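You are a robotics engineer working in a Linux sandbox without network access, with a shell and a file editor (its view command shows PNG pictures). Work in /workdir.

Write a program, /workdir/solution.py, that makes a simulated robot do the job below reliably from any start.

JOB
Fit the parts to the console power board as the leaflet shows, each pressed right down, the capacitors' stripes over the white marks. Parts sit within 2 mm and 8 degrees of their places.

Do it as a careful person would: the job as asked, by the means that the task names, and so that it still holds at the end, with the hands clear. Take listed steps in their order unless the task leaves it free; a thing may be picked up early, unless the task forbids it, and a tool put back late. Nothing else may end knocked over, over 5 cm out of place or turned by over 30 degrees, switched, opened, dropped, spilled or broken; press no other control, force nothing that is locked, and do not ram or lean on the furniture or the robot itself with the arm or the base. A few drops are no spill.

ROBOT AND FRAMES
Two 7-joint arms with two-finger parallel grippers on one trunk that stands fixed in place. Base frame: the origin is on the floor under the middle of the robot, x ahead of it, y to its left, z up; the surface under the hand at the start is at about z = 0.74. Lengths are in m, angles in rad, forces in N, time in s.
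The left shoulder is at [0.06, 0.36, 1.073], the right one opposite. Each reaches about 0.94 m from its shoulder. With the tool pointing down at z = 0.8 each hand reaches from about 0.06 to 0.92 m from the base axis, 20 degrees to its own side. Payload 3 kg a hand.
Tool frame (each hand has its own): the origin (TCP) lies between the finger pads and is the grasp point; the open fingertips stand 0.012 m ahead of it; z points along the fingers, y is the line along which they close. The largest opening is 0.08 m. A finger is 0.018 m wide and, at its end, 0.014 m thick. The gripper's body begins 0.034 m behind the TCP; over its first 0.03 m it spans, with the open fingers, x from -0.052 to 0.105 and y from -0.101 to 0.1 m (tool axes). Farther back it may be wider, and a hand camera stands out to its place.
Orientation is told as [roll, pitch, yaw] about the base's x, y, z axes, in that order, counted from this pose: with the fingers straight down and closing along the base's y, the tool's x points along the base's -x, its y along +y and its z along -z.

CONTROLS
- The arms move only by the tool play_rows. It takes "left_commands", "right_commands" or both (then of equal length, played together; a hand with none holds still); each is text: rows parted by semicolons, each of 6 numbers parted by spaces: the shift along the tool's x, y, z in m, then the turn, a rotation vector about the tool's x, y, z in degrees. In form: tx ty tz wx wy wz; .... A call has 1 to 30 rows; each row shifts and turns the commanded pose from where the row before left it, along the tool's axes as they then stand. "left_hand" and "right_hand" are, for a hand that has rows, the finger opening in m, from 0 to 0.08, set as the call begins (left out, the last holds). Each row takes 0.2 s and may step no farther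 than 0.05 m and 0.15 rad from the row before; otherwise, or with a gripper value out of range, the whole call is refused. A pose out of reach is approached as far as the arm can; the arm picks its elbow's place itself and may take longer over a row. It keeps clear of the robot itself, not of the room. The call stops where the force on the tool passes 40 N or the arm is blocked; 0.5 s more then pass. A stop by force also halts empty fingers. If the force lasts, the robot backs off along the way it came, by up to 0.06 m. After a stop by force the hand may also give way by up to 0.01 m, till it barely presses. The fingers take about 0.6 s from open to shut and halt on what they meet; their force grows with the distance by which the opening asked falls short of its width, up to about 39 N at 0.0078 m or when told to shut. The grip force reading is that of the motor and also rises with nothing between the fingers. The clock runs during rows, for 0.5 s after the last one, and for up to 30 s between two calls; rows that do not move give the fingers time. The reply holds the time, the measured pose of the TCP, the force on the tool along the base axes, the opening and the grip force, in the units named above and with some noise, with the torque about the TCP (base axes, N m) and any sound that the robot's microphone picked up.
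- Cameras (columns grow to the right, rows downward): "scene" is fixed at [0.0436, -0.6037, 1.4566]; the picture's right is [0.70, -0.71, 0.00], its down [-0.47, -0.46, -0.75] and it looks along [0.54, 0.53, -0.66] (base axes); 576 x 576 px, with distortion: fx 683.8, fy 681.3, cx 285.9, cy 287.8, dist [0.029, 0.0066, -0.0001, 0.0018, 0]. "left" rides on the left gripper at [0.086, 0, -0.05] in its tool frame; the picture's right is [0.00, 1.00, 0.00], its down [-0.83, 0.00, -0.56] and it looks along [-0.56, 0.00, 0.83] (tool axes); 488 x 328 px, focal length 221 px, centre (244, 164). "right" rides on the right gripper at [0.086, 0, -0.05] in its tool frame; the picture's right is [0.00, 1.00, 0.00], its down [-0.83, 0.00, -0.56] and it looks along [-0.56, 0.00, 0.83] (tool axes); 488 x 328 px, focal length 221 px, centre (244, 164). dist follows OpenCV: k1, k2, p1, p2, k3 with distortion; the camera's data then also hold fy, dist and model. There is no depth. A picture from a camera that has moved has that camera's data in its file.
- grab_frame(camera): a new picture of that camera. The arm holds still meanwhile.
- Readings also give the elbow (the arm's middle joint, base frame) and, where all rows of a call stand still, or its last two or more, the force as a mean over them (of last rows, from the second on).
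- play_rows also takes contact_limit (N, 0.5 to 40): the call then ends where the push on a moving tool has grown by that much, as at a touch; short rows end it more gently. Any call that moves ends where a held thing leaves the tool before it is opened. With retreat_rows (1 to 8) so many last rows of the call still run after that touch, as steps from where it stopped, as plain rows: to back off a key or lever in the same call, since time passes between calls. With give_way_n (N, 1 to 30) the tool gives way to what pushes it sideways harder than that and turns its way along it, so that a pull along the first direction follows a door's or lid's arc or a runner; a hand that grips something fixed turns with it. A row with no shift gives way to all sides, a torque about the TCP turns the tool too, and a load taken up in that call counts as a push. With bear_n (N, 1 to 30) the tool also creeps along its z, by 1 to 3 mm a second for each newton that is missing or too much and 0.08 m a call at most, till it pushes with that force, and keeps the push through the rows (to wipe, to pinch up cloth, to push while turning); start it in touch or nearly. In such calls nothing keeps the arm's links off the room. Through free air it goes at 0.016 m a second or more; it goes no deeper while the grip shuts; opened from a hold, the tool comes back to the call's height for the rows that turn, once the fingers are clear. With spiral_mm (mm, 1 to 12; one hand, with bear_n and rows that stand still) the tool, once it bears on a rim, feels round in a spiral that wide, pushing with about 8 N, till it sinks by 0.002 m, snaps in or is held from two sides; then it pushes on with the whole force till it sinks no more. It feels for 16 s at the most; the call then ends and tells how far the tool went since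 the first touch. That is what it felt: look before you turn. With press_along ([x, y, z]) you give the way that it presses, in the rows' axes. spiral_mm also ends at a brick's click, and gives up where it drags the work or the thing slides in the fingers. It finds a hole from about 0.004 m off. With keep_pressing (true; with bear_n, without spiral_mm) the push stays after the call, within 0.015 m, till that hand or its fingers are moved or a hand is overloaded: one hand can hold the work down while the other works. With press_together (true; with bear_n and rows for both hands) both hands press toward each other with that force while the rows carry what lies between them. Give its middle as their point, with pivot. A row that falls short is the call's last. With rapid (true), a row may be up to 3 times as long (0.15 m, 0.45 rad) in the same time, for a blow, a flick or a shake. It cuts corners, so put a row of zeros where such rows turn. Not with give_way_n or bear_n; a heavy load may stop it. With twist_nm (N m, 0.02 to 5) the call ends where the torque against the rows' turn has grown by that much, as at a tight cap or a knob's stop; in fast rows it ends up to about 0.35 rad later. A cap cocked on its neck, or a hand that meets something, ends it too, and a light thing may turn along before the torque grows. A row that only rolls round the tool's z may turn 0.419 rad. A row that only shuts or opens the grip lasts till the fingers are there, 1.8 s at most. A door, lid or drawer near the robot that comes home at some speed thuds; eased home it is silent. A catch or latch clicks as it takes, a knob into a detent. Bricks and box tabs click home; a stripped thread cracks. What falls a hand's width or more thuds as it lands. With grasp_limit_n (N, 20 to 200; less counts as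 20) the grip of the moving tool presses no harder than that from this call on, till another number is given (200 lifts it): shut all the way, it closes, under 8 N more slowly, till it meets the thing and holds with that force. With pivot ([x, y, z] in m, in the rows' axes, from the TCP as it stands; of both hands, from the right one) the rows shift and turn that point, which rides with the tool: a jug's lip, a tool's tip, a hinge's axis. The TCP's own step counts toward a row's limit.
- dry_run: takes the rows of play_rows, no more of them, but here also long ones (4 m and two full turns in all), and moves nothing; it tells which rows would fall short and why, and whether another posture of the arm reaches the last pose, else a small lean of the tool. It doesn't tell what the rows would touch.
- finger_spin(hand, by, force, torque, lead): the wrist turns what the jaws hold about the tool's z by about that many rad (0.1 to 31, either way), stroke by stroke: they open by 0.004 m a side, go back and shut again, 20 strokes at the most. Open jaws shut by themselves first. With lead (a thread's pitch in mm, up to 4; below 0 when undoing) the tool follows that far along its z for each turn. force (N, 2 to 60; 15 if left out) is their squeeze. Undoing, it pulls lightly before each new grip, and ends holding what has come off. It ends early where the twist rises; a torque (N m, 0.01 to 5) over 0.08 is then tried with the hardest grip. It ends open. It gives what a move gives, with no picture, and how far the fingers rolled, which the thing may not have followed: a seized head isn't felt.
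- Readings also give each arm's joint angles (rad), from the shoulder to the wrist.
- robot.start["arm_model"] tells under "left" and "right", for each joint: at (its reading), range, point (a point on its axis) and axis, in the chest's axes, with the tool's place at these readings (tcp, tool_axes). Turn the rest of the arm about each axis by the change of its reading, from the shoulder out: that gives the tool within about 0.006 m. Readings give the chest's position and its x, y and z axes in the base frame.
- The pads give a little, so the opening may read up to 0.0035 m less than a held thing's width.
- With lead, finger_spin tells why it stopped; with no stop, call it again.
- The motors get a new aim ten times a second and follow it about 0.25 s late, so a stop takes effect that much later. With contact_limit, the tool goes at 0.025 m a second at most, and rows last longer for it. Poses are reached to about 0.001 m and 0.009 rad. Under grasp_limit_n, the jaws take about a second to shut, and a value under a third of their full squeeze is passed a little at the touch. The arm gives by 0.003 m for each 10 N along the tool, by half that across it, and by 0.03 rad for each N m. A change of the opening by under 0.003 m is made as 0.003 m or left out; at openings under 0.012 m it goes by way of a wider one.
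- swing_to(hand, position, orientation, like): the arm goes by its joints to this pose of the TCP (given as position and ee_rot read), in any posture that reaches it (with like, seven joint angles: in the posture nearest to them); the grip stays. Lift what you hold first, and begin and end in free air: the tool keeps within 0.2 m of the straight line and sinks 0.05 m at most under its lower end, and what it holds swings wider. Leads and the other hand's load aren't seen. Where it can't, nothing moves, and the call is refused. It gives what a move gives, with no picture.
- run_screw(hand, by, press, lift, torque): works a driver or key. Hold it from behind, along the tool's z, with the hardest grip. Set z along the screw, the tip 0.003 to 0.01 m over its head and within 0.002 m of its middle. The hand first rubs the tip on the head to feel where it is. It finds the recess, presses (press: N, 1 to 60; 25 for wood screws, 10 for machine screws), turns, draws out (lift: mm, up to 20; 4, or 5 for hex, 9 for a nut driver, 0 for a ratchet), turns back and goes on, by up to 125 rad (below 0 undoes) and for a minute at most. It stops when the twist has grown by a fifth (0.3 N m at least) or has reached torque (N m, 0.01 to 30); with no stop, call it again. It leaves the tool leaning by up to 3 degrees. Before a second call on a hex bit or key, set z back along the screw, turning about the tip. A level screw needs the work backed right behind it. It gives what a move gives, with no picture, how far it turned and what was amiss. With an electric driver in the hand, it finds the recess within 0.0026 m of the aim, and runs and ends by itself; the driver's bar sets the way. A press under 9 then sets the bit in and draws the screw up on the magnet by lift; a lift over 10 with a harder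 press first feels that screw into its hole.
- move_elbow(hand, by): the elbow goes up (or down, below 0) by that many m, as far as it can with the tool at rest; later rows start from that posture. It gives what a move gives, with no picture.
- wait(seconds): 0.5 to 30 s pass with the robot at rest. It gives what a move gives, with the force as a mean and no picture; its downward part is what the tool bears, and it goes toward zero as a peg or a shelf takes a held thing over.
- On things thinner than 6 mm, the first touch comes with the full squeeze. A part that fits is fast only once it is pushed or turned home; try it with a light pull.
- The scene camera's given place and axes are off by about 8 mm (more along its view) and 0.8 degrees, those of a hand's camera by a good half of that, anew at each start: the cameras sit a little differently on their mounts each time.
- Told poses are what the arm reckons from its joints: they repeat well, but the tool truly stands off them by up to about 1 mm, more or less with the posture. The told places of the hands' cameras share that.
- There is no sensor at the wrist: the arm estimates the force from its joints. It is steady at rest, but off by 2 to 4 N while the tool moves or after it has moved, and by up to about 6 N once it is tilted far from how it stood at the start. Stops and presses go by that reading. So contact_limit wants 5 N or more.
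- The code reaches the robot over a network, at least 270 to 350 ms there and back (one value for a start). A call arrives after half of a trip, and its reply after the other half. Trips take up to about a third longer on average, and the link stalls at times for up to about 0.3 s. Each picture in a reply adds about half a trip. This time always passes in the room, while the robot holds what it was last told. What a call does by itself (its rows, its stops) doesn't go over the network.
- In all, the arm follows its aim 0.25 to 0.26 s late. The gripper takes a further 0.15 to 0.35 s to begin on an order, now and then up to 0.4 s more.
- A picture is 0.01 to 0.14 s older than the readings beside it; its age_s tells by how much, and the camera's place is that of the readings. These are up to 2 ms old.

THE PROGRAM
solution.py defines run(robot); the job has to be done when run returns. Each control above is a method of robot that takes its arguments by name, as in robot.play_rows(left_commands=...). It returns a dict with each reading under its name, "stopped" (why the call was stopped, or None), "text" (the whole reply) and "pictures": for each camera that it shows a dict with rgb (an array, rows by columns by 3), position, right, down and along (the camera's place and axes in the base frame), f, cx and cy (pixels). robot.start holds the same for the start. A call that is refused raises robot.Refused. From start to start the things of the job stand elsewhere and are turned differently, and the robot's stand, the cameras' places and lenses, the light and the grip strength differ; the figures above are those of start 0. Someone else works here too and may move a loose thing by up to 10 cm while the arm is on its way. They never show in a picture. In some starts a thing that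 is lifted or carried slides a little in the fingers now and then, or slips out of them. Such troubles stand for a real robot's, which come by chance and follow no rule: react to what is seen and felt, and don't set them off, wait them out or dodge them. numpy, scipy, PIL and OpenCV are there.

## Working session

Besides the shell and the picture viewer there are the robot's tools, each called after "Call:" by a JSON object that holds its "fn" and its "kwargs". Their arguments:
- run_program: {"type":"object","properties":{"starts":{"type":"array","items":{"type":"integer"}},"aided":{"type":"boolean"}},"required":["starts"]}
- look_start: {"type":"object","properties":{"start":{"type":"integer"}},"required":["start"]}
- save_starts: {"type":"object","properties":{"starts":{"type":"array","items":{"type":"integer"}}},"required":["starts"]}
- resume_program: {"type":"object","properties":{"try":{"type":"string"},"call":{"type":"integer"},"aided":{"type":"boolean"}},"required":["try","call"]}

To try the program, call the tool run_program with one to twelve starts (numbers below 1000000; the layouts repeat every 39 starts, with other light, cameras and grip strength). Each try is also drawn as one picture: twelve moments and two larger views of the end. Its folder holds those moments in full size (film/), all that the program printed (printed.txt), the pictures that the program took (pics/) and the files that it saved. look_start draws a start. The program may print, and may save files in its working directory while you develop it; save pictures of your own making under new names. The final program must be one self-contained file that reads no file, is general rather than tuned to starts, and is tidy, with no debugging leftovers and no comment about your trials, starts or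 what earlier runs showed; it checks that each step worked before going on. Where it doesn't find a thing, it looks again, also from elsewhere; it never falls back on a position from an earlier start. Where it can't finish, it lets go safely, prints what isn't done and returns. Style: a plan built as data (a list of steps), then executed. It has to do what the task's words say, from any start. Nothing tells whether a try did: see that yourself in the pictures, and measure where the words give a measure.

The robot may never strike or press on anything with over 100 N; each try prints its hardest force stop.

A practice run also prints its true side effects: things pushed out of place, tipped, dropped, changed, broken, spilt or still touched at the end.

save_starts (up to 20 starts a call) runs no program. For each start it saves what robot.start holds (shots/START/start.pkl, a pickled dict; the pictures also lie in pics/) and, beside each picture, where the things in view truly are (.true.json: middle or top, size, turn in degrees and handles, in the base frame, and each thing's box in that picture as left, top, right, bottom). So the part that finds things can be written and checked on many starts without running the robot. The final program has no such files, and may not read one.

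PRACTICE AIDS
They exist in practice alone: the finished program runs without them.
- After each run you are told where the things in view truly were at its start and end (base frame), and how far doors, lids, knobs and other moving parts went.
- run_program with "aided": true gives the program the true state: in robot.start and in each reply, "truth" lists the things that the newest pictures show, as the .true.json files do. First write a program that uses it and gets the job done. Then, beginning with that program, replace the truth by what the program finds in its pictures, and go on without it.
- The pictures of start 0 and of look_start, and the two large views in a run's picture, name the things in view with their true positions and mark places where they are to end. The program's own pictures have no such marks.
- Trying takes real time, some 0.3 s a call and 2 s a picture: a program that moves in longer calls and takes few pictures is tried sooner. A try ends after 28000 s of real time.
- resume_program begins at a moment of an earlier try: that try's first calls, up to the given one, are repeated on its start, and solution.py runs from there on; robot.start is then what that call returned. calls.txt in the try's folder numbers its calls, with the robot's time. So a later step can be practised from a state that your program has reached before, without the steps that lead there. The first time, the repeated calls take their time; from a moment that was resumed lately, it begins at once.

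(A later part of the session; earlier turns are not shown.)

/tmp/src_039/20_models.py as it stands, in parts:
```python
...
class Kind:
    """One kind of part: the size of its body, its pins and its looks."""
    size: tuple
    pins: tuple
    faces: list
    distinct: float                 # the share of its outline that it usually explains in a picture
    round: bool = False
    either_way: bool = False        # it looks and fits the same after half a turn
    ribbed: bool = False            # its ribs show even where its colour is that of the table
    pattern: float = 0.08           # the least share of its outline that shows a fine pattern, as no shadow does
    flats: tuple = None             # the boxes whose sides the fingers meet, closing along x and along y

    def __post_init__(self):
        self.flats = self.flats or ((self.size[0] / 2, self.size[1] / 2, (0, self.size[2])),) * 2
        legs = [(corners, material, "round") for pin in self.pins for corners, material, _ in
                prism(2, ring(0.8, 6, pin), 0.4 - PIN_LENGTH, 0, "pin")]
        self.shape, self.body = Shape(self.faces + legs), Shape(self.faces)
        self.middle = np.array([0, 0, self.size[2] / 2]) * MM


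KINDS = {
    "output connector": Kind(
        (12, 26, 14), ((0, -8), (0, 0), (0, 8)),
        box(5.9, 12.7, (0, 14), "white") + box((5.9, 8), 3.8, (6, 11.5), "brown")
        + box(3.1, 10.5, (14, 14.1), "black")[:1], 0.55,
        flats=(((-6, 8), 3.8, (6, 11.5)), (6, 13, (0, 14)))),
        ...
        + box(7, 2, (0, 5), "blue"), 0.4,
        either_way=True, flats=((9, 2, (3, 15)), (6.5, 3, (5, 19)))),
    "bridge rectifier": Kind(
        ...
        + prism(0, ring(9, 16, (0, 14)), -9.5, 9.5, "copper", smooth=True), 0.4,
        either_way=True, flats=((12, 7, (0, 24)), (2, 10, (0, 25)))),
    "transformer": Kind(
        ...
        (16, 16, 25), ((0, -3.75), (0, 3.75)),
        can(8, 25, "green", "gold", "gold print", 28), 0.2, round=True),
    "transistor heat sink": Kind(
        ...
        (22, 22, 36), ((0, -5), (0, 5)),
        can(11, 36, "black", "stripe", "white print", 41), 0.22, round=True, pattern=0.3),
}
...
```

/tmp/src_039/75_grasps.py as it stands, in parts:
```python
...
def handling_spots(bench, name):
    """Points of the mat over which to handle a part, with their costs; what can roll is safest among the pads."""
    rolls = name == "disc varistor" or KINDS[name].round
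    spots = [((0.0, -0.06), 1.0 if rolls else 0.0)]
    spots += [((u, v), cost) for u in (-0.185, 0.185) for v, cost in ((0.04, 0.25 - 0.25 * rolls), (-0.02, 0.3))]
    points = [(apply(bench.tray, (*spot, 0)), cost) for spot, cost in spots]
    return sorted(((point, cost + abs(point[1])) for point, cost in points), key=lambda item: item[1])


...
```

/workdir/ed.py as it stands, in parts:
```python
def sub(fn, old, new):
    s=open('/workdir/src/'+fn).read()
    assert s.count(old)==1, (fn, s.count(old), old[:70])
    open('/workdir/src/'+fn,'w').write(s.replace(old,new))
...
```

```bash
cd /workdir; cat > /tmp/e.py <<'EOF'
from ed import *
sub('20_models.py', '''    round: bool = False
    either_way''', '''    round: bool = False
    tumbles: bool = False           # if it falls, it may go a long way over the table
    either_way''')
sub('20_models.py', '''        either_way=True, flats=((9, 2, (3, 15)), (6.5, 3, (5, 19)))),''', '''        tumbles=True, either_way=True, flats=((9, 2, (3, 15)), (6.5, 3, (5, 19)))),''')
sub('20_models.py', '''        either_way=True, flats=((12, 7, (0, 24)), (2, 10, (0, 25)))),''', '''        tumbles=True, either_way=True, flats=((12, 7, (0, 24)), (2, 10, (0, 25)))),''')
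sub('20_models.py', '''0.2, round=True),''', '''0.2, round=True, tumbles=True),''')
sub('20_models.py', '''0.22, round=True, pattern=0.3),''', '''0.22, round=True, tumbles=True, pattern=0.3),''')
sub('75_grasps.py', '''what can roll is safest among the pads."""
    rolls = name == "disc varistor" or KINDS[name].round
    spots = [((0.0, -0.06), 1.0 if rolls else 0.0)]
    spots += [((u, v), cost) for u in (-0.185, 0.185) for v, cost in ((0.04, 0.25 - 0.25 * rolls), (-0.02, 0.3))]''',
'''what tumbles is safest among the pads."""
    tumbles = KINDS[name].tumbles
    spots = [((0.0, -0.06), 1.0 if tumbles else 0.0)]
    spots += [((u, v), cost) for u in (-0.185, 0.185) for v, cost in ((0.04, 0.25 - 0.25 * tumbles), (-0.02, 0.3))]''')
EOF
./e.sh; cat src/30_board.py src/40_fit.py src/50_search.py; python3 -m pyflakes --version
```

```text
# ------------------------------------------------------------------------ pictures and board


@dataclass
class View:
    """One picture of a hand's camera, with the pose and opening of that hand."""
    hand: str
    rgb: np.ndarray
    lens: np.ndarray            # f, cx, cy
    camera: np.ndarray
    tool: np.ndarray
    opening: float
    colours: np.ndarray = None  # the picture without the camera's cast
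    hidden: np.ndarray = None   # inverse depth of what may stand in front of a part
    ground: np.ndarray = None   # which of GROUNDS each pixel shows where no part lies
    dim: float = 1.0            # how much darker than usual a part may show, as under a hand

    def project(self, points, camera=None):
        """Pixels of base-frame points, and their depths."""
        local = apply(inverse(self.camera if camera is None else camera), points)
        depth = np.maximum(local[..., 2], 1e-3)
        return self.lens[0] * local[..., :2] / depth[..., None] + self.lens[1:], local[..., 2]

    def sample(self, image, points):
        """The image's values at base-frame points, and whether each point is in the picture."""
        pixels, depths = self.project(points)
        limits = np.array(image.shape[1::-1]) - 1
        inside = np.all((pixels > 0) & (pixels < limits), -1) & (depths > 0.02)
        at = np.clip(np.round(pixels), 0, limits).astype(int)
        inside &= self.hidden[at[..., 1], at[..., 0]] * depths < 1
        return image[at[..., 1], at[..., 0]], inside

    def flat(self, image, plane, centre, half, step):
        """The image as it falls on the z = 0 plane of a pose: columns along x, rows along y."""
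        size = np.round(2 * np.asarray(half) / step).astype(int) + 1
        warp = self.warp(plane, np.subtract(centre, half), step)
        return cv2.warpPerspective(image, warp, tuple(size), flags=cv2.INTER_LINEAR | cv2.WARP_INVERSE_MAP)

    def warp(self, plane, corner, step):
        """The homography from a grid on the z = 0 plane of a pose to the picture."""
        f, cx, cy = self.lens
        grid = np.array([[step, 0, corner[0]], [0, step, corner[1]], [0, 0, 1]])
        return np.array([[f, 0, cx], [0, f, cy], [0, 0, 1]]) @ (inverse(self.camera) @ plane)[:3, [0, 1, 3]] @ grid


def print_of_board(centre, half, step, angle=0.0):
    """The board's white print and the rims of its holes, drawn round a point of it."""
    fine = 4
    size = np.round(2 * np.asarray(half) / step).astype(int) + 1
    image = np.zeros((size[1] * fine, size[0] * fine), np.uint8)
    spin = turn(Z, angle)[:2, :2]

    def pixels(points):
        cells = ((np.asarray(points) * MM - centre) @ spin.T + half) / step
        return np.round(((cells + 0.5) * fine - 0.5) * 16).astype(np.int32)

    arc = np.radians(np.arange(0, 361, 10))
    circle = np.column_stack([np.cos(arc), np.sin(arc)])
    line = max(1, round(0.7 * MM / step * fine))
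    for kind, spot in PLACES.values():
        part = KINDS[kind]
        reach = np.array(part.size[:2]) / 2 + (1.1 if part.round else 0.8)
        if part.round:
            cv2.polylines(image, [pixels(spot + reach * circle)], True, 200, line, shift=4)
            cv2.fillPoly(image, [pixels(spot + reach * circle[18:])], 255, shift=4)
        else:
            box = reach * [[-1, -1], [1, -1], [1, 1], [-1, 1]]
            cv2.polylines(image, [pixels(spot + box)], True, 200, line, shift=4)
        for pin in part.pins:
            cv2.fillPoly(image, [pixels(np.add(spot, pin) + 2.2 * circle)], 190, shift=4)
            cv2.fillPoly(image, [pixels(np.add(spot, pin) + 1.25 * circle)], 0, shift=4)
    return cv2.resize(image, tuple(size), interpolation=cv2.INTER_AREA).astype(np.float32)


def print_in_view(view, board, step=0.5 * MM):
    """Where a picture shows the board's print, drawn a little too wide."""
    image = cv2.warpPerspective(print_of_board(np.zeros(2), BOARD_HALF, step), view.warp(board, -BOARD_HALF, step),
                                view.rgb.shape[1::-1])
    return cv2.dilate(image, np.ones((2, 2), np.uint8))


def whiteness(view):
    """Bright where the picture is neither green nor dark."""
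    return view.rgb[..., 0].astype(np.float32)


def band_pass(image, fine, coarse):
    return cv2.GaussianBlur(image, (0, 0), fine) - cv2.GaussianBlur(image, (0, 0), coarse)


def search_board(view, height):
    """Best match of the board's print anywhere in a picture: its pose and the score."""
    step, half, span = 2 * MM, np.array([0.115, 0.115]), np.array([0.45, 0.45])
    axis = view.camera[:3, 2]
    centre = (view.camera[:3, 3] + axis * (height - view.camera[2, 3]) / axis[2])[:2]
    flat = view.flat(cv2.GaussianBlur(whiteness(view), (0, 0), 0.7), pose((0, 0, height)), centre, span, step)
    flat = np.clip(band_pass(flat, 0.8, 4), -25, 25)
    best = (0.0, None)
    for angle in np.arange(0, 360, 3):
        model = band_pass(print_of_board(np.zeros(2), half, step, angle), 0.8, 4)
        scores = cv2.matchTemplate(flat, np.clip(model, -40, 40), cv2.TM_CCORR)
        _, score, _, spot = cv2.minMaxLoc(scores)
        if score > best[0]:
            best = (score, angle, spot, np.clip(model, -40, 40))
    _, angle, (column, row), model = best
    patch = flat[row:row + model.shape[0], column:column + model.shape[1]][np.abs(model) > 2]
    score = np.corrcoef(patch, model[np.abs(model) > 2])[0, 1]
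    middle = centre - span + half + np.array([column, row]) * step
    return pose((*middle, height), turn(Z, angle)), score


def match_print(view, board, centre, half, reach, step=0.25 * MM):
    """Where a patch of the board's print shows: its offset in the board's plane, and the score."""
    half = np.round(np.asarray(half) / step) * step
    reach = round(reach / step) * step
    depth = view.project(apply(board, [*centre, 0]))[1]
    blur = max(0.75 * depth / view.lens[0] / step, 0.6)
    coarse = 3 * MM / step
    margin = round(2 * coarse)
    model = band_pass(print_of_board(centre, half + margin * step, step), blur, coarse)
    seen = view.flat(whiteness(view), board, centre, half + reach + margin * step, step)
    if view.ground is None:
        seen = band_pass(seen, 0.6, coarse)
    else:
        bare = cv2.erode((view.hidden == 0).astype(np.float32), np.ones((5, 5), np.uint8))
        around = view.flat(bare, board, centre, half + reach + margin * step, step)
        seen = around * (blurred(seen, 0.6) - blurred(seen * around, coarse) / (blurred(around, coarse) + 1e-3))
        model *= view.flat(bare, board, centre, half + margin * step, step)
    inner = np.s_[margin:-margin, margin:-margin]
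    scores = cv2.matchTemplate(seen[inner], model[inner], cv2.TM_CCOEFF_NORMED)
    _, score, _, (column, row) = cv2.minMaxLoc(scores)
    if not (0 < column < scores.shape[1] - 1 and 0 < row < scores.shape[0] - 1):
        return np.zeros(2), 0.0
    peak = []
    for index, (low, top, high) in ((column, scores[row, column - 1:column + 2]), (row, scores[row - 1:row + 2, column])):
        peak.append(index + 0.5 * (low - high) / min(low - 2 * top + high, -1e-9))
    return np.array(peak) * step - reach, score


def board_marks(view, board, coarse):
    """Points of the board and the pixels at which they show: whole footprints, or single holes."""
    points, pixels = [], []
    for kind, spot in PLACES.values():
        part = KINDS[kind]
        if coarse:
            patches = [(np.array(spot) * MM, (np.array(part.size[:2]) / 2 + 3) * MM, 9 * MM, 0.5 * MM, 0.5)]
        else:
            patches = [(np.add(spot, pin) * MM, np.full(2, 2.75 * MM), 1.5 * MM, 0.25 * MM, 0.65) for pin in part.pins]
        for centre, half, reach, step, least in patches:
            offset, score = match_print(view, board, centre, half, reach, step)
            if score > least:
                points.append([*centre, 0])
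                pixels.append(view.project(apply(board, [*(centre + offset), 0]))[0])
    return np.reshape(points, (-1, 3)), np.reshape(pixels, (-1, 2))


def sight_board(view, board):
    """The board's holes in one picture, from a rough pose: points and pixels, or None."""
    offset, _ = match_print(view, board, np.zeros(2), BOARD_HALF - 10 * MM, 30 * MM, 1 * MM)
    board = board @ pose((*offset, 0))
    for coarse in (True, False, False):
        points, pixels = board_marks(view, board, coarse)
        if len(points) < (5 if coarse else 12):
            return None
        prior = np.array([0.02, 0.02, 0.01, 0.02, 0.02, 0.1])

        def errors(v):
            seen = view.project(apply(board @ from_vector(v), points))[0]
            return np.r_[(seen - pixels).ravel(), 0.3 * v / prior]

        fit = least_squares(errors, np.zeros(6), loss="soft_l1", f_scale=0.4, x_scale=prior)
        board = board @ from_vector(fit.x)
    good = np.hypot(*fit.fun[:-6].reshape(-1, 2).T) < 0.8
    return (points[good], pixels[good], board) if good.sum() >= 12 else None


def calibrate(sightings, board, eyes, fingers):
    """The board's pose, each camera's pose in its tool's frame, and how far each tool stands off its readings.

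    `sightings` are views of the board, `eyes` the cameras' poses as told, and `fingers` gives for each hand
    the grasp point as its camera sees it."""
    eye_spread, arm_spread = [5 * MM] * 3 + [0.01] * 3, [0.7 * MM] * 3 + [0] * 3
    spread = np.array([[0.05, 0.05, 0.02, 0.002, 0.002, 0.2], eye_spread, eye_spread, arm_spread, arm_spread]
                      + [[0.3 * MM] * 3 + [0.001] * 3] * len(sightings))

    def unpack(values):
        steps = values.reshape(-1, 6) * spread
        return (board @ from_vector(steps[0]), {hand: eyes[hand] @ from_vector(steps[1 + i]) for i, hand in enumerate(HANDS)},
                dict(zip(HANDS, steps[3:5, :3])), steps[5:])

    def errors(values):
        found, mounted, offsets, slacks = unpack(values)
        out = [values] + [apply(mounted[hand], point) / (0.25 * MM) for hand, point in fingers.items()]
        for (view, points, pixels), slack in zip(sightings, slacks):
            camera = shifted(view.tool, offsets[view.hand]) @ mounted[view.hand] @ from_vector(slack)
            out.append((view.project(apply(found, points), camera)[0] - pixels).ravel() / 0.25)
        return np.concatenate(out)

    return unpack(least_squares(errors, np.zeros(spread.size), method="lm").x)[:3]


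# ----------------------------------------------------------------- fitting shapes to pictures


NEAREST = 0.01
GROUNDS = ("beyond", "other", "table", "mat", "pad", "board", "jaw")


def cut_off(corners):
    """What is left of a face, given in a camera's frame, in front of the lens."""
    kept = []
    for a, b in zip(corners, np.roll(corners, -1, 0)):
        if a[2] >= NEAREST:
            kept.append(a)
        if (a[2] < NEAREST) != (b[2] < NEAREST):
            kept.append(a + (b - a) * (NEAREST - a[2]) / (b[2] - a[2]))
    return np.reshape(kept, (-1, 3))


def draw(shape, local, lens, window, fine=1):
    """Labels and inverse depths of a shape, posed in a camera's frame, in a window of pixels."""
    left, top, width, height = window
    f = lens[0] * fine
    centre = (lens[1:] - (left, top) + 0.5) * fine - 0.5

    def fixed_point(points):
        return np.round(16 * (f * points[:, :2] / np.maximum(points[:, 2:], NEAREST) + centre)).astype(np.int32)

    corners = apply(local, shape.corners)
    fixed, all_in_front = fixed_point(corners), corners[:, 2].min() >= NEAREST
    normals = shape.normals @ local[:3, :3].T
    levels = np.sum(normals * apply(local, shape.anchors), axis=1)
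    labels = np.zeros((height * fine, width * fine), np.uint8)
    nearness = np.zeros(labels.shape, np.float32)
    columns = ((np.arange(width * fine) - centre[0]) / f).astype(np.float32)
    rows = ((np.arange(height * fine) - centre[1]) / f).astype(np.float32)
    for index in np.flatnonzero(levels < -2e-4):
        span = slice(*shape.spans[index])
        outline = fixed[span] if all_in_front else fixed_point(cut_off(corners[span]))
        if len(outline) < 3:
            continue
        x0, y0 = np.maximum(outline.min(0) >> 4, 0)
        x1, y1 = np.minimum((outline.max(0) >> 4) + 2, labels.shape[::-1])
        if x1 <= x0 or y1 <= y0:
            continue
        mask = np.zeros((y1 - y0, x1 - x0), np.uint8)
        cv2.fillConvexPoly(mask, outline - (x0 << 4, y0 << 4), 1, shift=4)
        a, b, c = (normals[index] / levels[index]).astype(np.float32)
        near = (a * columns[x0:x1] + c) + (b * rows[y0:y1])[:, None]
        front = (near > nearness[y0:y1, x0:x1]) & mask.view(bool)
        np.copyto(nearness[y0:y1, x0:x1], near, where=front)
        np.copyto(labels[y0:y1, x0:x1], np.uint8(shape.labels[index]), where=front)
    return labels, nearness


def blurred(image, sigma):
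    return cv2.GaussianBlur(image, (0, 0), sigma, borderType=cv2.BORDER_REPLICATE)


def filled_in(image, known, sigma):
    """The image smoothed over its known pixels and carried on into the others."""
    weight = known.astype(np.float32)
    stack = np.dstack([image * weight[..., None], weight])
    total = blurred(stack, sigma)
    for share in (1e-2, 1e-4, 1e-6):
        stack = cv2.resize(stack, None, fx=0.4, fy=0.4, interpolation=cv2.INTER_AREA)
        total += share * cv2.resize(blurred(stack, sigma), weight.shape[::-1], interpolation=cv2.INTER_LINEAR)
        if min(stack.shape[:2]) < 3:
            break
    return total[..., :-1] / (total[..., -1:] + 1e-12)


def contrast(change, colour):
    """A change of colour in units of what shading and grain can cause: brightness and two hues."""
    level = colour.mean(-1) + 0.02
    step = change.mean(-1)
    hue = change - (step / level)[..., None] * colour
    hue_spread = 0.06 + 0.06 * level
    return np.stack([step / (0.05 + 0.13 * level), (hue[..., 0] - hue[..., 1]) / hue_spread,
                     (hue[..., 2] - 0.5 * (hue[..., 0] + hue[..., 1])) / (1.4 * hue_spread)], -1)


def mismatch(seen, expected):
    """From 0 for like colours to 1 for unlike ones."""
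    square = np.sum(contrast(seen - expected, expected) ** 2, -1)
    return square / (square + 4)


def nearest_shade(seen, material, play=0.0, dim=1.0):
    """The colour nearest to the one seen that the material can have; `dim` allows for deeper shadow."""
    colour, darkest, brightest = MATERIALS[material]
    colour = np.array(colour, np.float32)
    shade = np.clip(seen.mean(-1, keepdims=True) / colour.mean(), dim * darkest, brightest)
    limit = play * shade * colour.mean()
    return shade * colour + np.clip(seen - shade * colour, -limit, limit)


def mat_colour(views):
    """The colour in which a camera shows the mat, which then serves as its grey card."""
    pixels = np.vstack([blurred(view.rgb.astype(np.float32), 2)[::4, ::4].reshape(-1, 3) for view in views]) + 1
    ratios = pixels / pixels[:, 1:2]
    usual = np.array(MATERIALS["mat"][0])
    for reach in (0.12, 0.06, 0.04):
        green = np.all(np.abs(ratios - usual) < reach, axis=1) & (pixels[:, 1] > 30)
< truncated lines 306-320 >
...::-1])[..., None]
    return image


def finger_nearness(view, tool, opening):
    """Inverse depth of a hand's fingers over the whole picture, drawn a little too large."""
    window = (0, 0, *view.rgb.shape[1::-1])
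    nearness = draw(finger_shape(opening), inverse(view.camera) @ tool, view.lens, window)[1]
    return cv2.dilate(nearness, np.ones((3, 3), np.uint8))


def background(view, window, known, wanted):
    """What a window of a picture would show at the wanted pixels, judged by the known ones on the same ground."""
    colours = filled_in(view.colours[window], known, 2.0)
    if view.ground is not None:
        for ground in ("beyond", "table", "mat", "jaw"):
            on = view.ground[window] == GROUNDS.index(ground)
            if np.any(on & wanted) and 20 < np.sum(on & known) < np.sum(known):
                colours[on] = filled_in(view.colours[window], on & known, 2.0)[on]
        colours[on] = nearest_shade(colours[on], "black", 0.04, view.dim)
    return colours[wanted]


def compare(shape, T, view, soften=0.0, steps=True, whole=None):
    """How well a posed shape explains a picture; as a piece of a `whole`, its faces may have any colour but its pins.

    Returns three areas in mm2 (what it explains better than the surroundings would, what it covers, and how much
    of that is finely patterned), and the normal equations for a step of the pose in the base frame."""
    fine = 2 if soften else 3
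    sigma = np.hypot(0.75, soften)
    rim = int(1.5 + 1.5 * sigma)
    local = inverse(view.camera) @ T
    pixels, depths = view.project(apply(T, (whole or shape).corners))
    x0, y0 = np.maximum(pixels.min(0) - rim - 5, 0).astype(int)
    x1, y1 = np.minimum(pixels.max(0) + rim + 6, view.rgb.shape[1::-1]).astype(int)
    if depths.min() < 0.03 or x1 - x0 < 20 or y1 - y0 < 20:
        return np.zeros(3), np.zeros((6, 6)), np.zeros(6)
    size = (x1 - x0, y1 - y0)
    labels, nearness = draw(shape, local, view.lens, (x0, y0, *size), fine)
    if whole not in (None, shape):
        nearness = draw(whole, local, view.lens, (x0, y0, *size), fine)[1]
    sharp = view.colours[y0:y1, x0:x1]
    picture = blurred(sharp, soften) if soften else sharp
    coarse = labels[fine // 2::fine, fine // 2::fine]
    nearness = nearness[fine // 2::fine, fine // 2::fine]
    around = np.ones((2 * rim + 1,) * 2, np.uint8)
    reach = cv2.dilate(nearness, around)
    nearness = np.where(nearness > 0, cv2.dilate(nearness, around[:3, :3]), reach)
    usable = (reach > 0) & ~(view.hidden[y0:y1, x0:x1] > nearness)

    inner = cv2.erode(coarse, around[:3, :3]) == cv2.dilate(coarse, around[:3, :3])
    weight = ((0.03 + inner) * usable).ravel()
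    count = len(shape.materials) + 1
    total = np.bincount(coarse.ravel(), weight, count) + 1e-6
    means = np.column_stack([np.bincount(coarse.ravel(), weight * sharp[..., c].ravel(), count) for c in range(3)])
    table = np.zeros((count, 4), np.float32)
    for label, material in enumerate(shape.materials, 1):
        play = 2.0 if whole and material != "pin" else 0.07
        table[label] = (*nearest_shade(means[label] / total[label], material, play, view.dim), 1)
    layer = blurred(cv2.resize(table[labels], size, interpolation=cv2.INTER_AREA), sigma)
    behind = background(view, np.s_[y0:y1, x0:x1], reach == 0, usable)
    seen, cover = picture[usable], layer[usable][:, 3]
    expected = layer[usable][:, :3] + (1 - cover[:, None]) * behind
    depth = 1 / nearness[usable]
    cell = (depth / view.lens[0] / MM) ** 2
    without, within = mismatch(seen, behind), mismatch(seen, expected)
    telling = np.ones(len(seen))
    if view.ground is not None:
        for ground, material in (("pad", "black"), ("other", "grey"), ("jaw", "black")):
            on = view.ground[y0:y1, x0:x1][usable] == GROUNDS.index(ground)
            seen_odd, expected_odd = (mismatch(c[on], nearest_shade(c[on], material, 0.04, view.dim)) for c in (seen, expected))
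            without[on] = np.minimum(without[on], seen_odd)
            within[on] = np.minimum(within[on], np.maximum(seen_odd, expected_odd))
        telling[on] = np.minimum(1, 5 * np.maximum(seen_odd, expected_odd))
    level = np.log(picture.mean(-1) + 0.05)
    ripple = (level - blurred(level, 2.0))[usable] ** 2
    areas = np.array([without - within, cover * telling, (cover > 0.9) * ripple / (ripple + 0.08 ** 2)]) @ cell
    if not steps:
        return areas, None, None

    rows, columns = np.nonzero(usable)
    rays = np.column_stack([(columns + x0 - view.lens[1]) / view.lens[0],
                            (rows + y0 - view.lens[2]) / view.lens[0], np.ones(len(rows))])
    slopes = []
    for dx, dy in ((1, 0), (0, 1)):
        slope = cv2.Sobel(layer, cv2.CV_32F, dx, dy, ksize=1, scale=0.5)[usable]
        slopes.append(contrast(slope[:, :3] - slope[:, 3:] * behind, expected))
    error = contrast(seen - expected, expected)
    trust = telling / (1 + np.sum(error ** 2, -1) / 4)
    along = np.stack([slopes[0], slopes[1], -slopes[0] * rays[:, :1] - slopes[1] * rays[:, 1:2]], -1)
    along = -(along * (view.lens[0] / depth)[:, None, None]) @ view.camera[:3, :3].T
    lever = apply(view.camera, rays * depth[:, None]) - apply(T, shape.corners.mean(0))
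    jacobian = np.concatenate([along, np.cross(lever[:, None], along)], -1)
    jacobian = (jacobian * np.sqrt(trust)[:, None, None]).reshape(-1, 6)
    error = (error * np.sqrt(trust)[:, None]).ravel()
    return areas, jacobian.T @ jacobian, jacobian.T @ error


def fit_shape(shape, T, views, spread=(5, 5, 3, 15, 15, 30), axes=np.eye(3), stages=(2, 2, 2, 1, 1, 1, 0, 0, 0, 0)):
    """The pose near T at which a shape fits the pictures best, and the areas of `compare` for each picture.

    `spread` is the doubt about T along and about the given axes, in mm and degrees."""
    centre = shape.corners.mean(0)
    basis = np.kron(np.eye(2), axes)
    scale = np.r_[np.array(spread[:3]) * MM, np.radians(spread[3:])]
    prior = basis @ np.diag(60 / scale ** 2) @ basis.T
    start = T
    for soften in stages:
        results = [compare(shape, T, view, soften) for view in views]
        off = np.r_[apply(T, centre) - apply(start, centre), to_vector(T @ inverse(start))[3:]]
        step = 1.4 * np.linalg.solve(sum(r[1] for r in results) + 1.4 * prior, sum(r[2] for r in results) - prior @ off)
        step /= max(1.0, np.linalg.norm(step[:3]) / (2 * MM), np.linalg.norm(step[3:]) / 0.2)
        T = pose(apply(T, centre)) @ from_vector(step) @ pose(-apply(T, centre)) @ T
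    return T, np.array([compare(shape, T, view, steps=False)[0] for view in views])


# ------------------------------------------------------------------ searching for loose parts

CELL = 1.5 * MM
LAYER = 3 * MM
DIRECTIONS = 6
NAMES = list(MATERIALS)


def resting_turns(kind):
    """The orientations, up to a turn about the vertical, in which a part can rest."""
    on_side = [frame(X, Z), frame(X, -Z), frame(X, Y), frame(X, -Y)]
    if kind.round:
        on_side += [R @ turn(Z, 45) for R in on_side]
    if kind.either_way:
        on_side = on_side[::2]
    if min(kind.size) < 0.5 * max(kind.size) and not kind.round:
        on_side = [R for R in on_side if abs(R[2, np.argmin(kind.size)]) > 0.5]
    return on_side + [np.eye(3), turn(X, 180)]


class Template:
    """A resting part seen from above: points with their materials, and points on its edges."""

    def __init__(self, kind, rotation):
        corners = kind.shape.corners @ rotation.T
        low, high = corners.min(0), corners.max(0)
        self.rest = pose(-np.r_[(low + high)[:2] / 2, low[2]], rotation)
        self.yaws = np.arange(0, 180 if kind.either_way and abs(rotation[2, 2]) > 0.5 else 360, 12)
        fine, half = 3, 20
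        above = pose((0, 0, 2.0), np.diag([1.0, -1, -1]))
        lens = np.array([2.0 / CELL, half, half])
        labels, nearness = draw(kind.shape, inverse(above) @ self.rest, lens, (0, 0, 2 * half, 2 * half), fine)
        channel = np.array([-1] + [NAMES.index(name) for name in kind.shape.materials])[labels]
        height = np.clip(2.0 - 1 / np.maximum(nearness, 1e-6), 0, high[2] - low[2]).astype(np.float32)
        if kind.round and abs(rotation[2, 2]) < 0.5:
            height = np.minimum(height, 0.75 * height.max())
        rows, columns = np.indices(labels.shape)
        plane = np.dstack([(columns + 0.5) / fine - 0.5 - half, half + 0.5 - (rows + 0.5) / fine]) * CELL

        pins = channel == NAMES.index("pin")
        inside = (channel >= 0) & (((rows % 6 == 1) & (columns % 6 == 1)) | (pins & (rows % 3 == 1) & (columns % 3 == 1)))
        self.areas = np.column_stack([plane[inside], height[inside]])
        self.channels = channel[inside]
        self.area_weights = np.where(pins[inside], 4.5, 9.0).astype(np.float32)

        relief = blurred(np.dstack([channel == c for c in np.unique(channel)] + [height / (5 * MM)]).astype(np.float32), 1)
        gx, gy = cv2.Sobel(relief, -1, 1, 0), -cv2.Sobel(relief, -1, 0, 1)
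        strength = np.sum(gx ** 2 + gy ** 2, -1)
        free = strength > 6
        chosen = []
        for row, column in sorted(zip(*np.nonzero(free)), key=lambda at: -strength[at]):
            if free[row, column]:
                chosen.append((row, column))
                free[max(row - 3, 0):row + 4, max(column - 3, 0):column + 4] = False
        chosen = tuple(np.transpose(chosen[::2]))
        self.edges = np.column_stack([plane[chosen], cv2.dilate(height, np.ones((5, 5), np.uint8))[chosen]])
        self.normals = 0.5 * np.degrees(np.arctan2(2 * np.sum(gx * gy, -1), np.sum(gx ** 2 - gy ** 2, -1)))[chosen]
        self.total = self.area_weights.sum() + EDGE_WEIGHT * len(self.edges)


EDGE_WEIGHT = 14.0
SHADES = 40


@cache
def templates(name):
    return [Template(KINDS[name], rotation) for rotation in resting_turns(KINDS[name])]


@cache
def material_table():
    """For every colour: how much better each material explains it than the mat or the table does."""
    levels = (np.arange(SHADES, dtype=np.float32) + 0.5) ** 1.5 * (2.2 / SHADES ** 1.5)
    seen = np.stack(np.meshgrid(levels, levels, levels, indexing="ij"), -1).reshape(-1, 3)
    costs = np.column_stack([mismatch(seen * 1.6, nearest_shade(seen, name, 0.02) * 1.6) for name in NAMES])
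    ground = costs[:, :2].min(1, keepdims=True)
    return np.column_stack([ground - costs, ground]).astype(np.float32)


def material_scores(image, on_pad):
    """The table's rows for each pixel; black counts as ground where a pad is expected."""
    bins = np.minimum(SHADES * (np.maximum(image, 0) / 2.2) ** (1 / 1.5), SHADES - 1).astype(np.int32)
    scores = material_table()[(bins[..., 0] * SHADES + bins[..., 1]) * SHADES + bins[..., 2]]
    return scores - (on_pad * np.maximum(scores[..., NAMES.index("black")], 0))[..., None]


def edge_scores(image):
    """How clearly an edge of each direction runs through each pixel."""
    image = np.log(image + 0.15)
    gx, gy = cv2.Sobel(image, -1, 1, 0, scale=0.25), cv2.Sobel(image, -1, 0, 1, scale=0.25)
    xx, xy, yy = (np.sum(a * b, -1, keepdims=True) for a, b in ((gx, gx), (gx, gy), (gy, gy)))
    twice = np.radians(np.arange(DIRECTIONS, dtype=np.float32) * 360 / DIRECTIONS)
    return np.maximum((xx - yy) * np.cos(twice) + 2 * xy * np.sin(twice), -0.3 * (xx + yy)) / (xx + yy + 0.06) - 0.2


def evidence(views, centre, half, floor, layers):
    """Material and edge scores on level planes round a point, averaged over the views that see it."""
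    count = 2 * half + 1
    total = np.zeros((layers, count, count, len(NAMES) + 1 + DIRECTIONS), np.float32)
    weight = np.zeros((layers, count, count, 1), np.float32)
    across = np.arange(-half, half + 1) * CELL
    grid = np.stack(np.meshgrid(floor + np.arange(layers) * LAYER, centre[1] + across, centre[0] + across, indexing="ij")[::-1], -1)
    for view in views:
        on_pad = view.ground == GROUNDS.index("pad")
        image = np.dstack([blurred(view.colours, 0.7), view.hidden + 1, on_pad]).astype(np.float32)
        flat = np.vstack([view.flat(image, pose((0, 0, floor + layer * LAYER)), centre, (half * CELL,) * 2, CELL)
                          for layer in range(layers)])
        depths = ((grid - view.camera[:3, 3]) @ view.camera[:3, 2]).reshape(flat.shape[:2])
        seen = (flat[..., 3] > 0.99) & ((flat[..., 3] - 1) * depths < 1)
        seen = cv2.erode(seen.astype(np.uint8), np.ones((3, 3), np.uint8))
        scores = np.dstack([material_scores(flat[..., :3], flat[..., 4]), edge_scores(flat[..., :3])])
        total += (scores * seen[..., None]).reshape(total.shape)
        weight += seen.reshape(weight.shape)
    return total / np.maximum(weight, 1)


def propose(names, views, centre, reach, levels):
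    """Rough resting poses for kinds of parts near a point, best first: (score, name, pose).

    `levels` are the heights of what a part may rest on there."""
    radius = int(np.ceil(reach / CELL))
    half = radius + 18
    floor = min(levels)
    layers = int((max(levels) - floor + 45 * MM) / LAYER) + 1
    volume = evidence(views, centre, half, floor, layers)
    strides = np.array(volume.strides[:3])[::-1] // volume.itemsize
    steps = np.array([(i, j) for i in range(-radius, radius + 1) for j in range(-radius, radius + 1)])
    bases = (steps + half) @ strides[:2]
    values = volume.ravel()
    found = []
    for name, level in itertools.product(names, levels):
        for template in templates(name):
            points = np.vstack([template.areas, template.edges])
            weights = np.r_[template.area_weights, np.full(len(template.edges), EDGE_WEIGHT, np.float32)]
            spins = np.array([turn(Z, yaw) for yaw in template.yaws])
            cells = np.round((points @ spins.transpose(0, 2, 1) + (0, 0, level - floor)) / (CELL, CELL, LAYER))
            bins = np.round((template.normals + template.yaws[:, None]) * DIRECTIONS / 180) % DIRECTIONS
            channels = np.hstack([np.tile(template.channels, (len(spins), 1)), len(NAMES) + 1 + bins])
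            offsets = (cells @ strides + channels).astype(np.int32)
            sparse = np.flatnonzero(np.all((steps + radius) % 2 == 0, axis=1))
            scores = values[bases[sparse, None, None] + offsets] @ weights
            for _ in range(2):
                step, spin = np.unravel_index(np.argmax(scores), scores.shape)
                scores[:, (spin + np.arange(-3, 4)) % len(spins)] = -np.inf
                near = np.flatnonzero(np.abs(steps - steps[sparse[step]]).max(1) <= 1)
                close = (spin + np.arange(-1, 2)) % len(spins)
                exact = values[bases[near, None, None] + offsets[close]] @ weights
                step, spin = np.unravel_index(np.argmax(exact), exact.shape)
                T = pose((*(centre + steps[near[step]] * CELL), level), spins[close[spin]]) @ template.rest
                found.append((exact.max() / template.total ** 0.4, name, T))
    return sorted(found, key=lambda item: -item[0])
python3.13: No module named pyflakes
```

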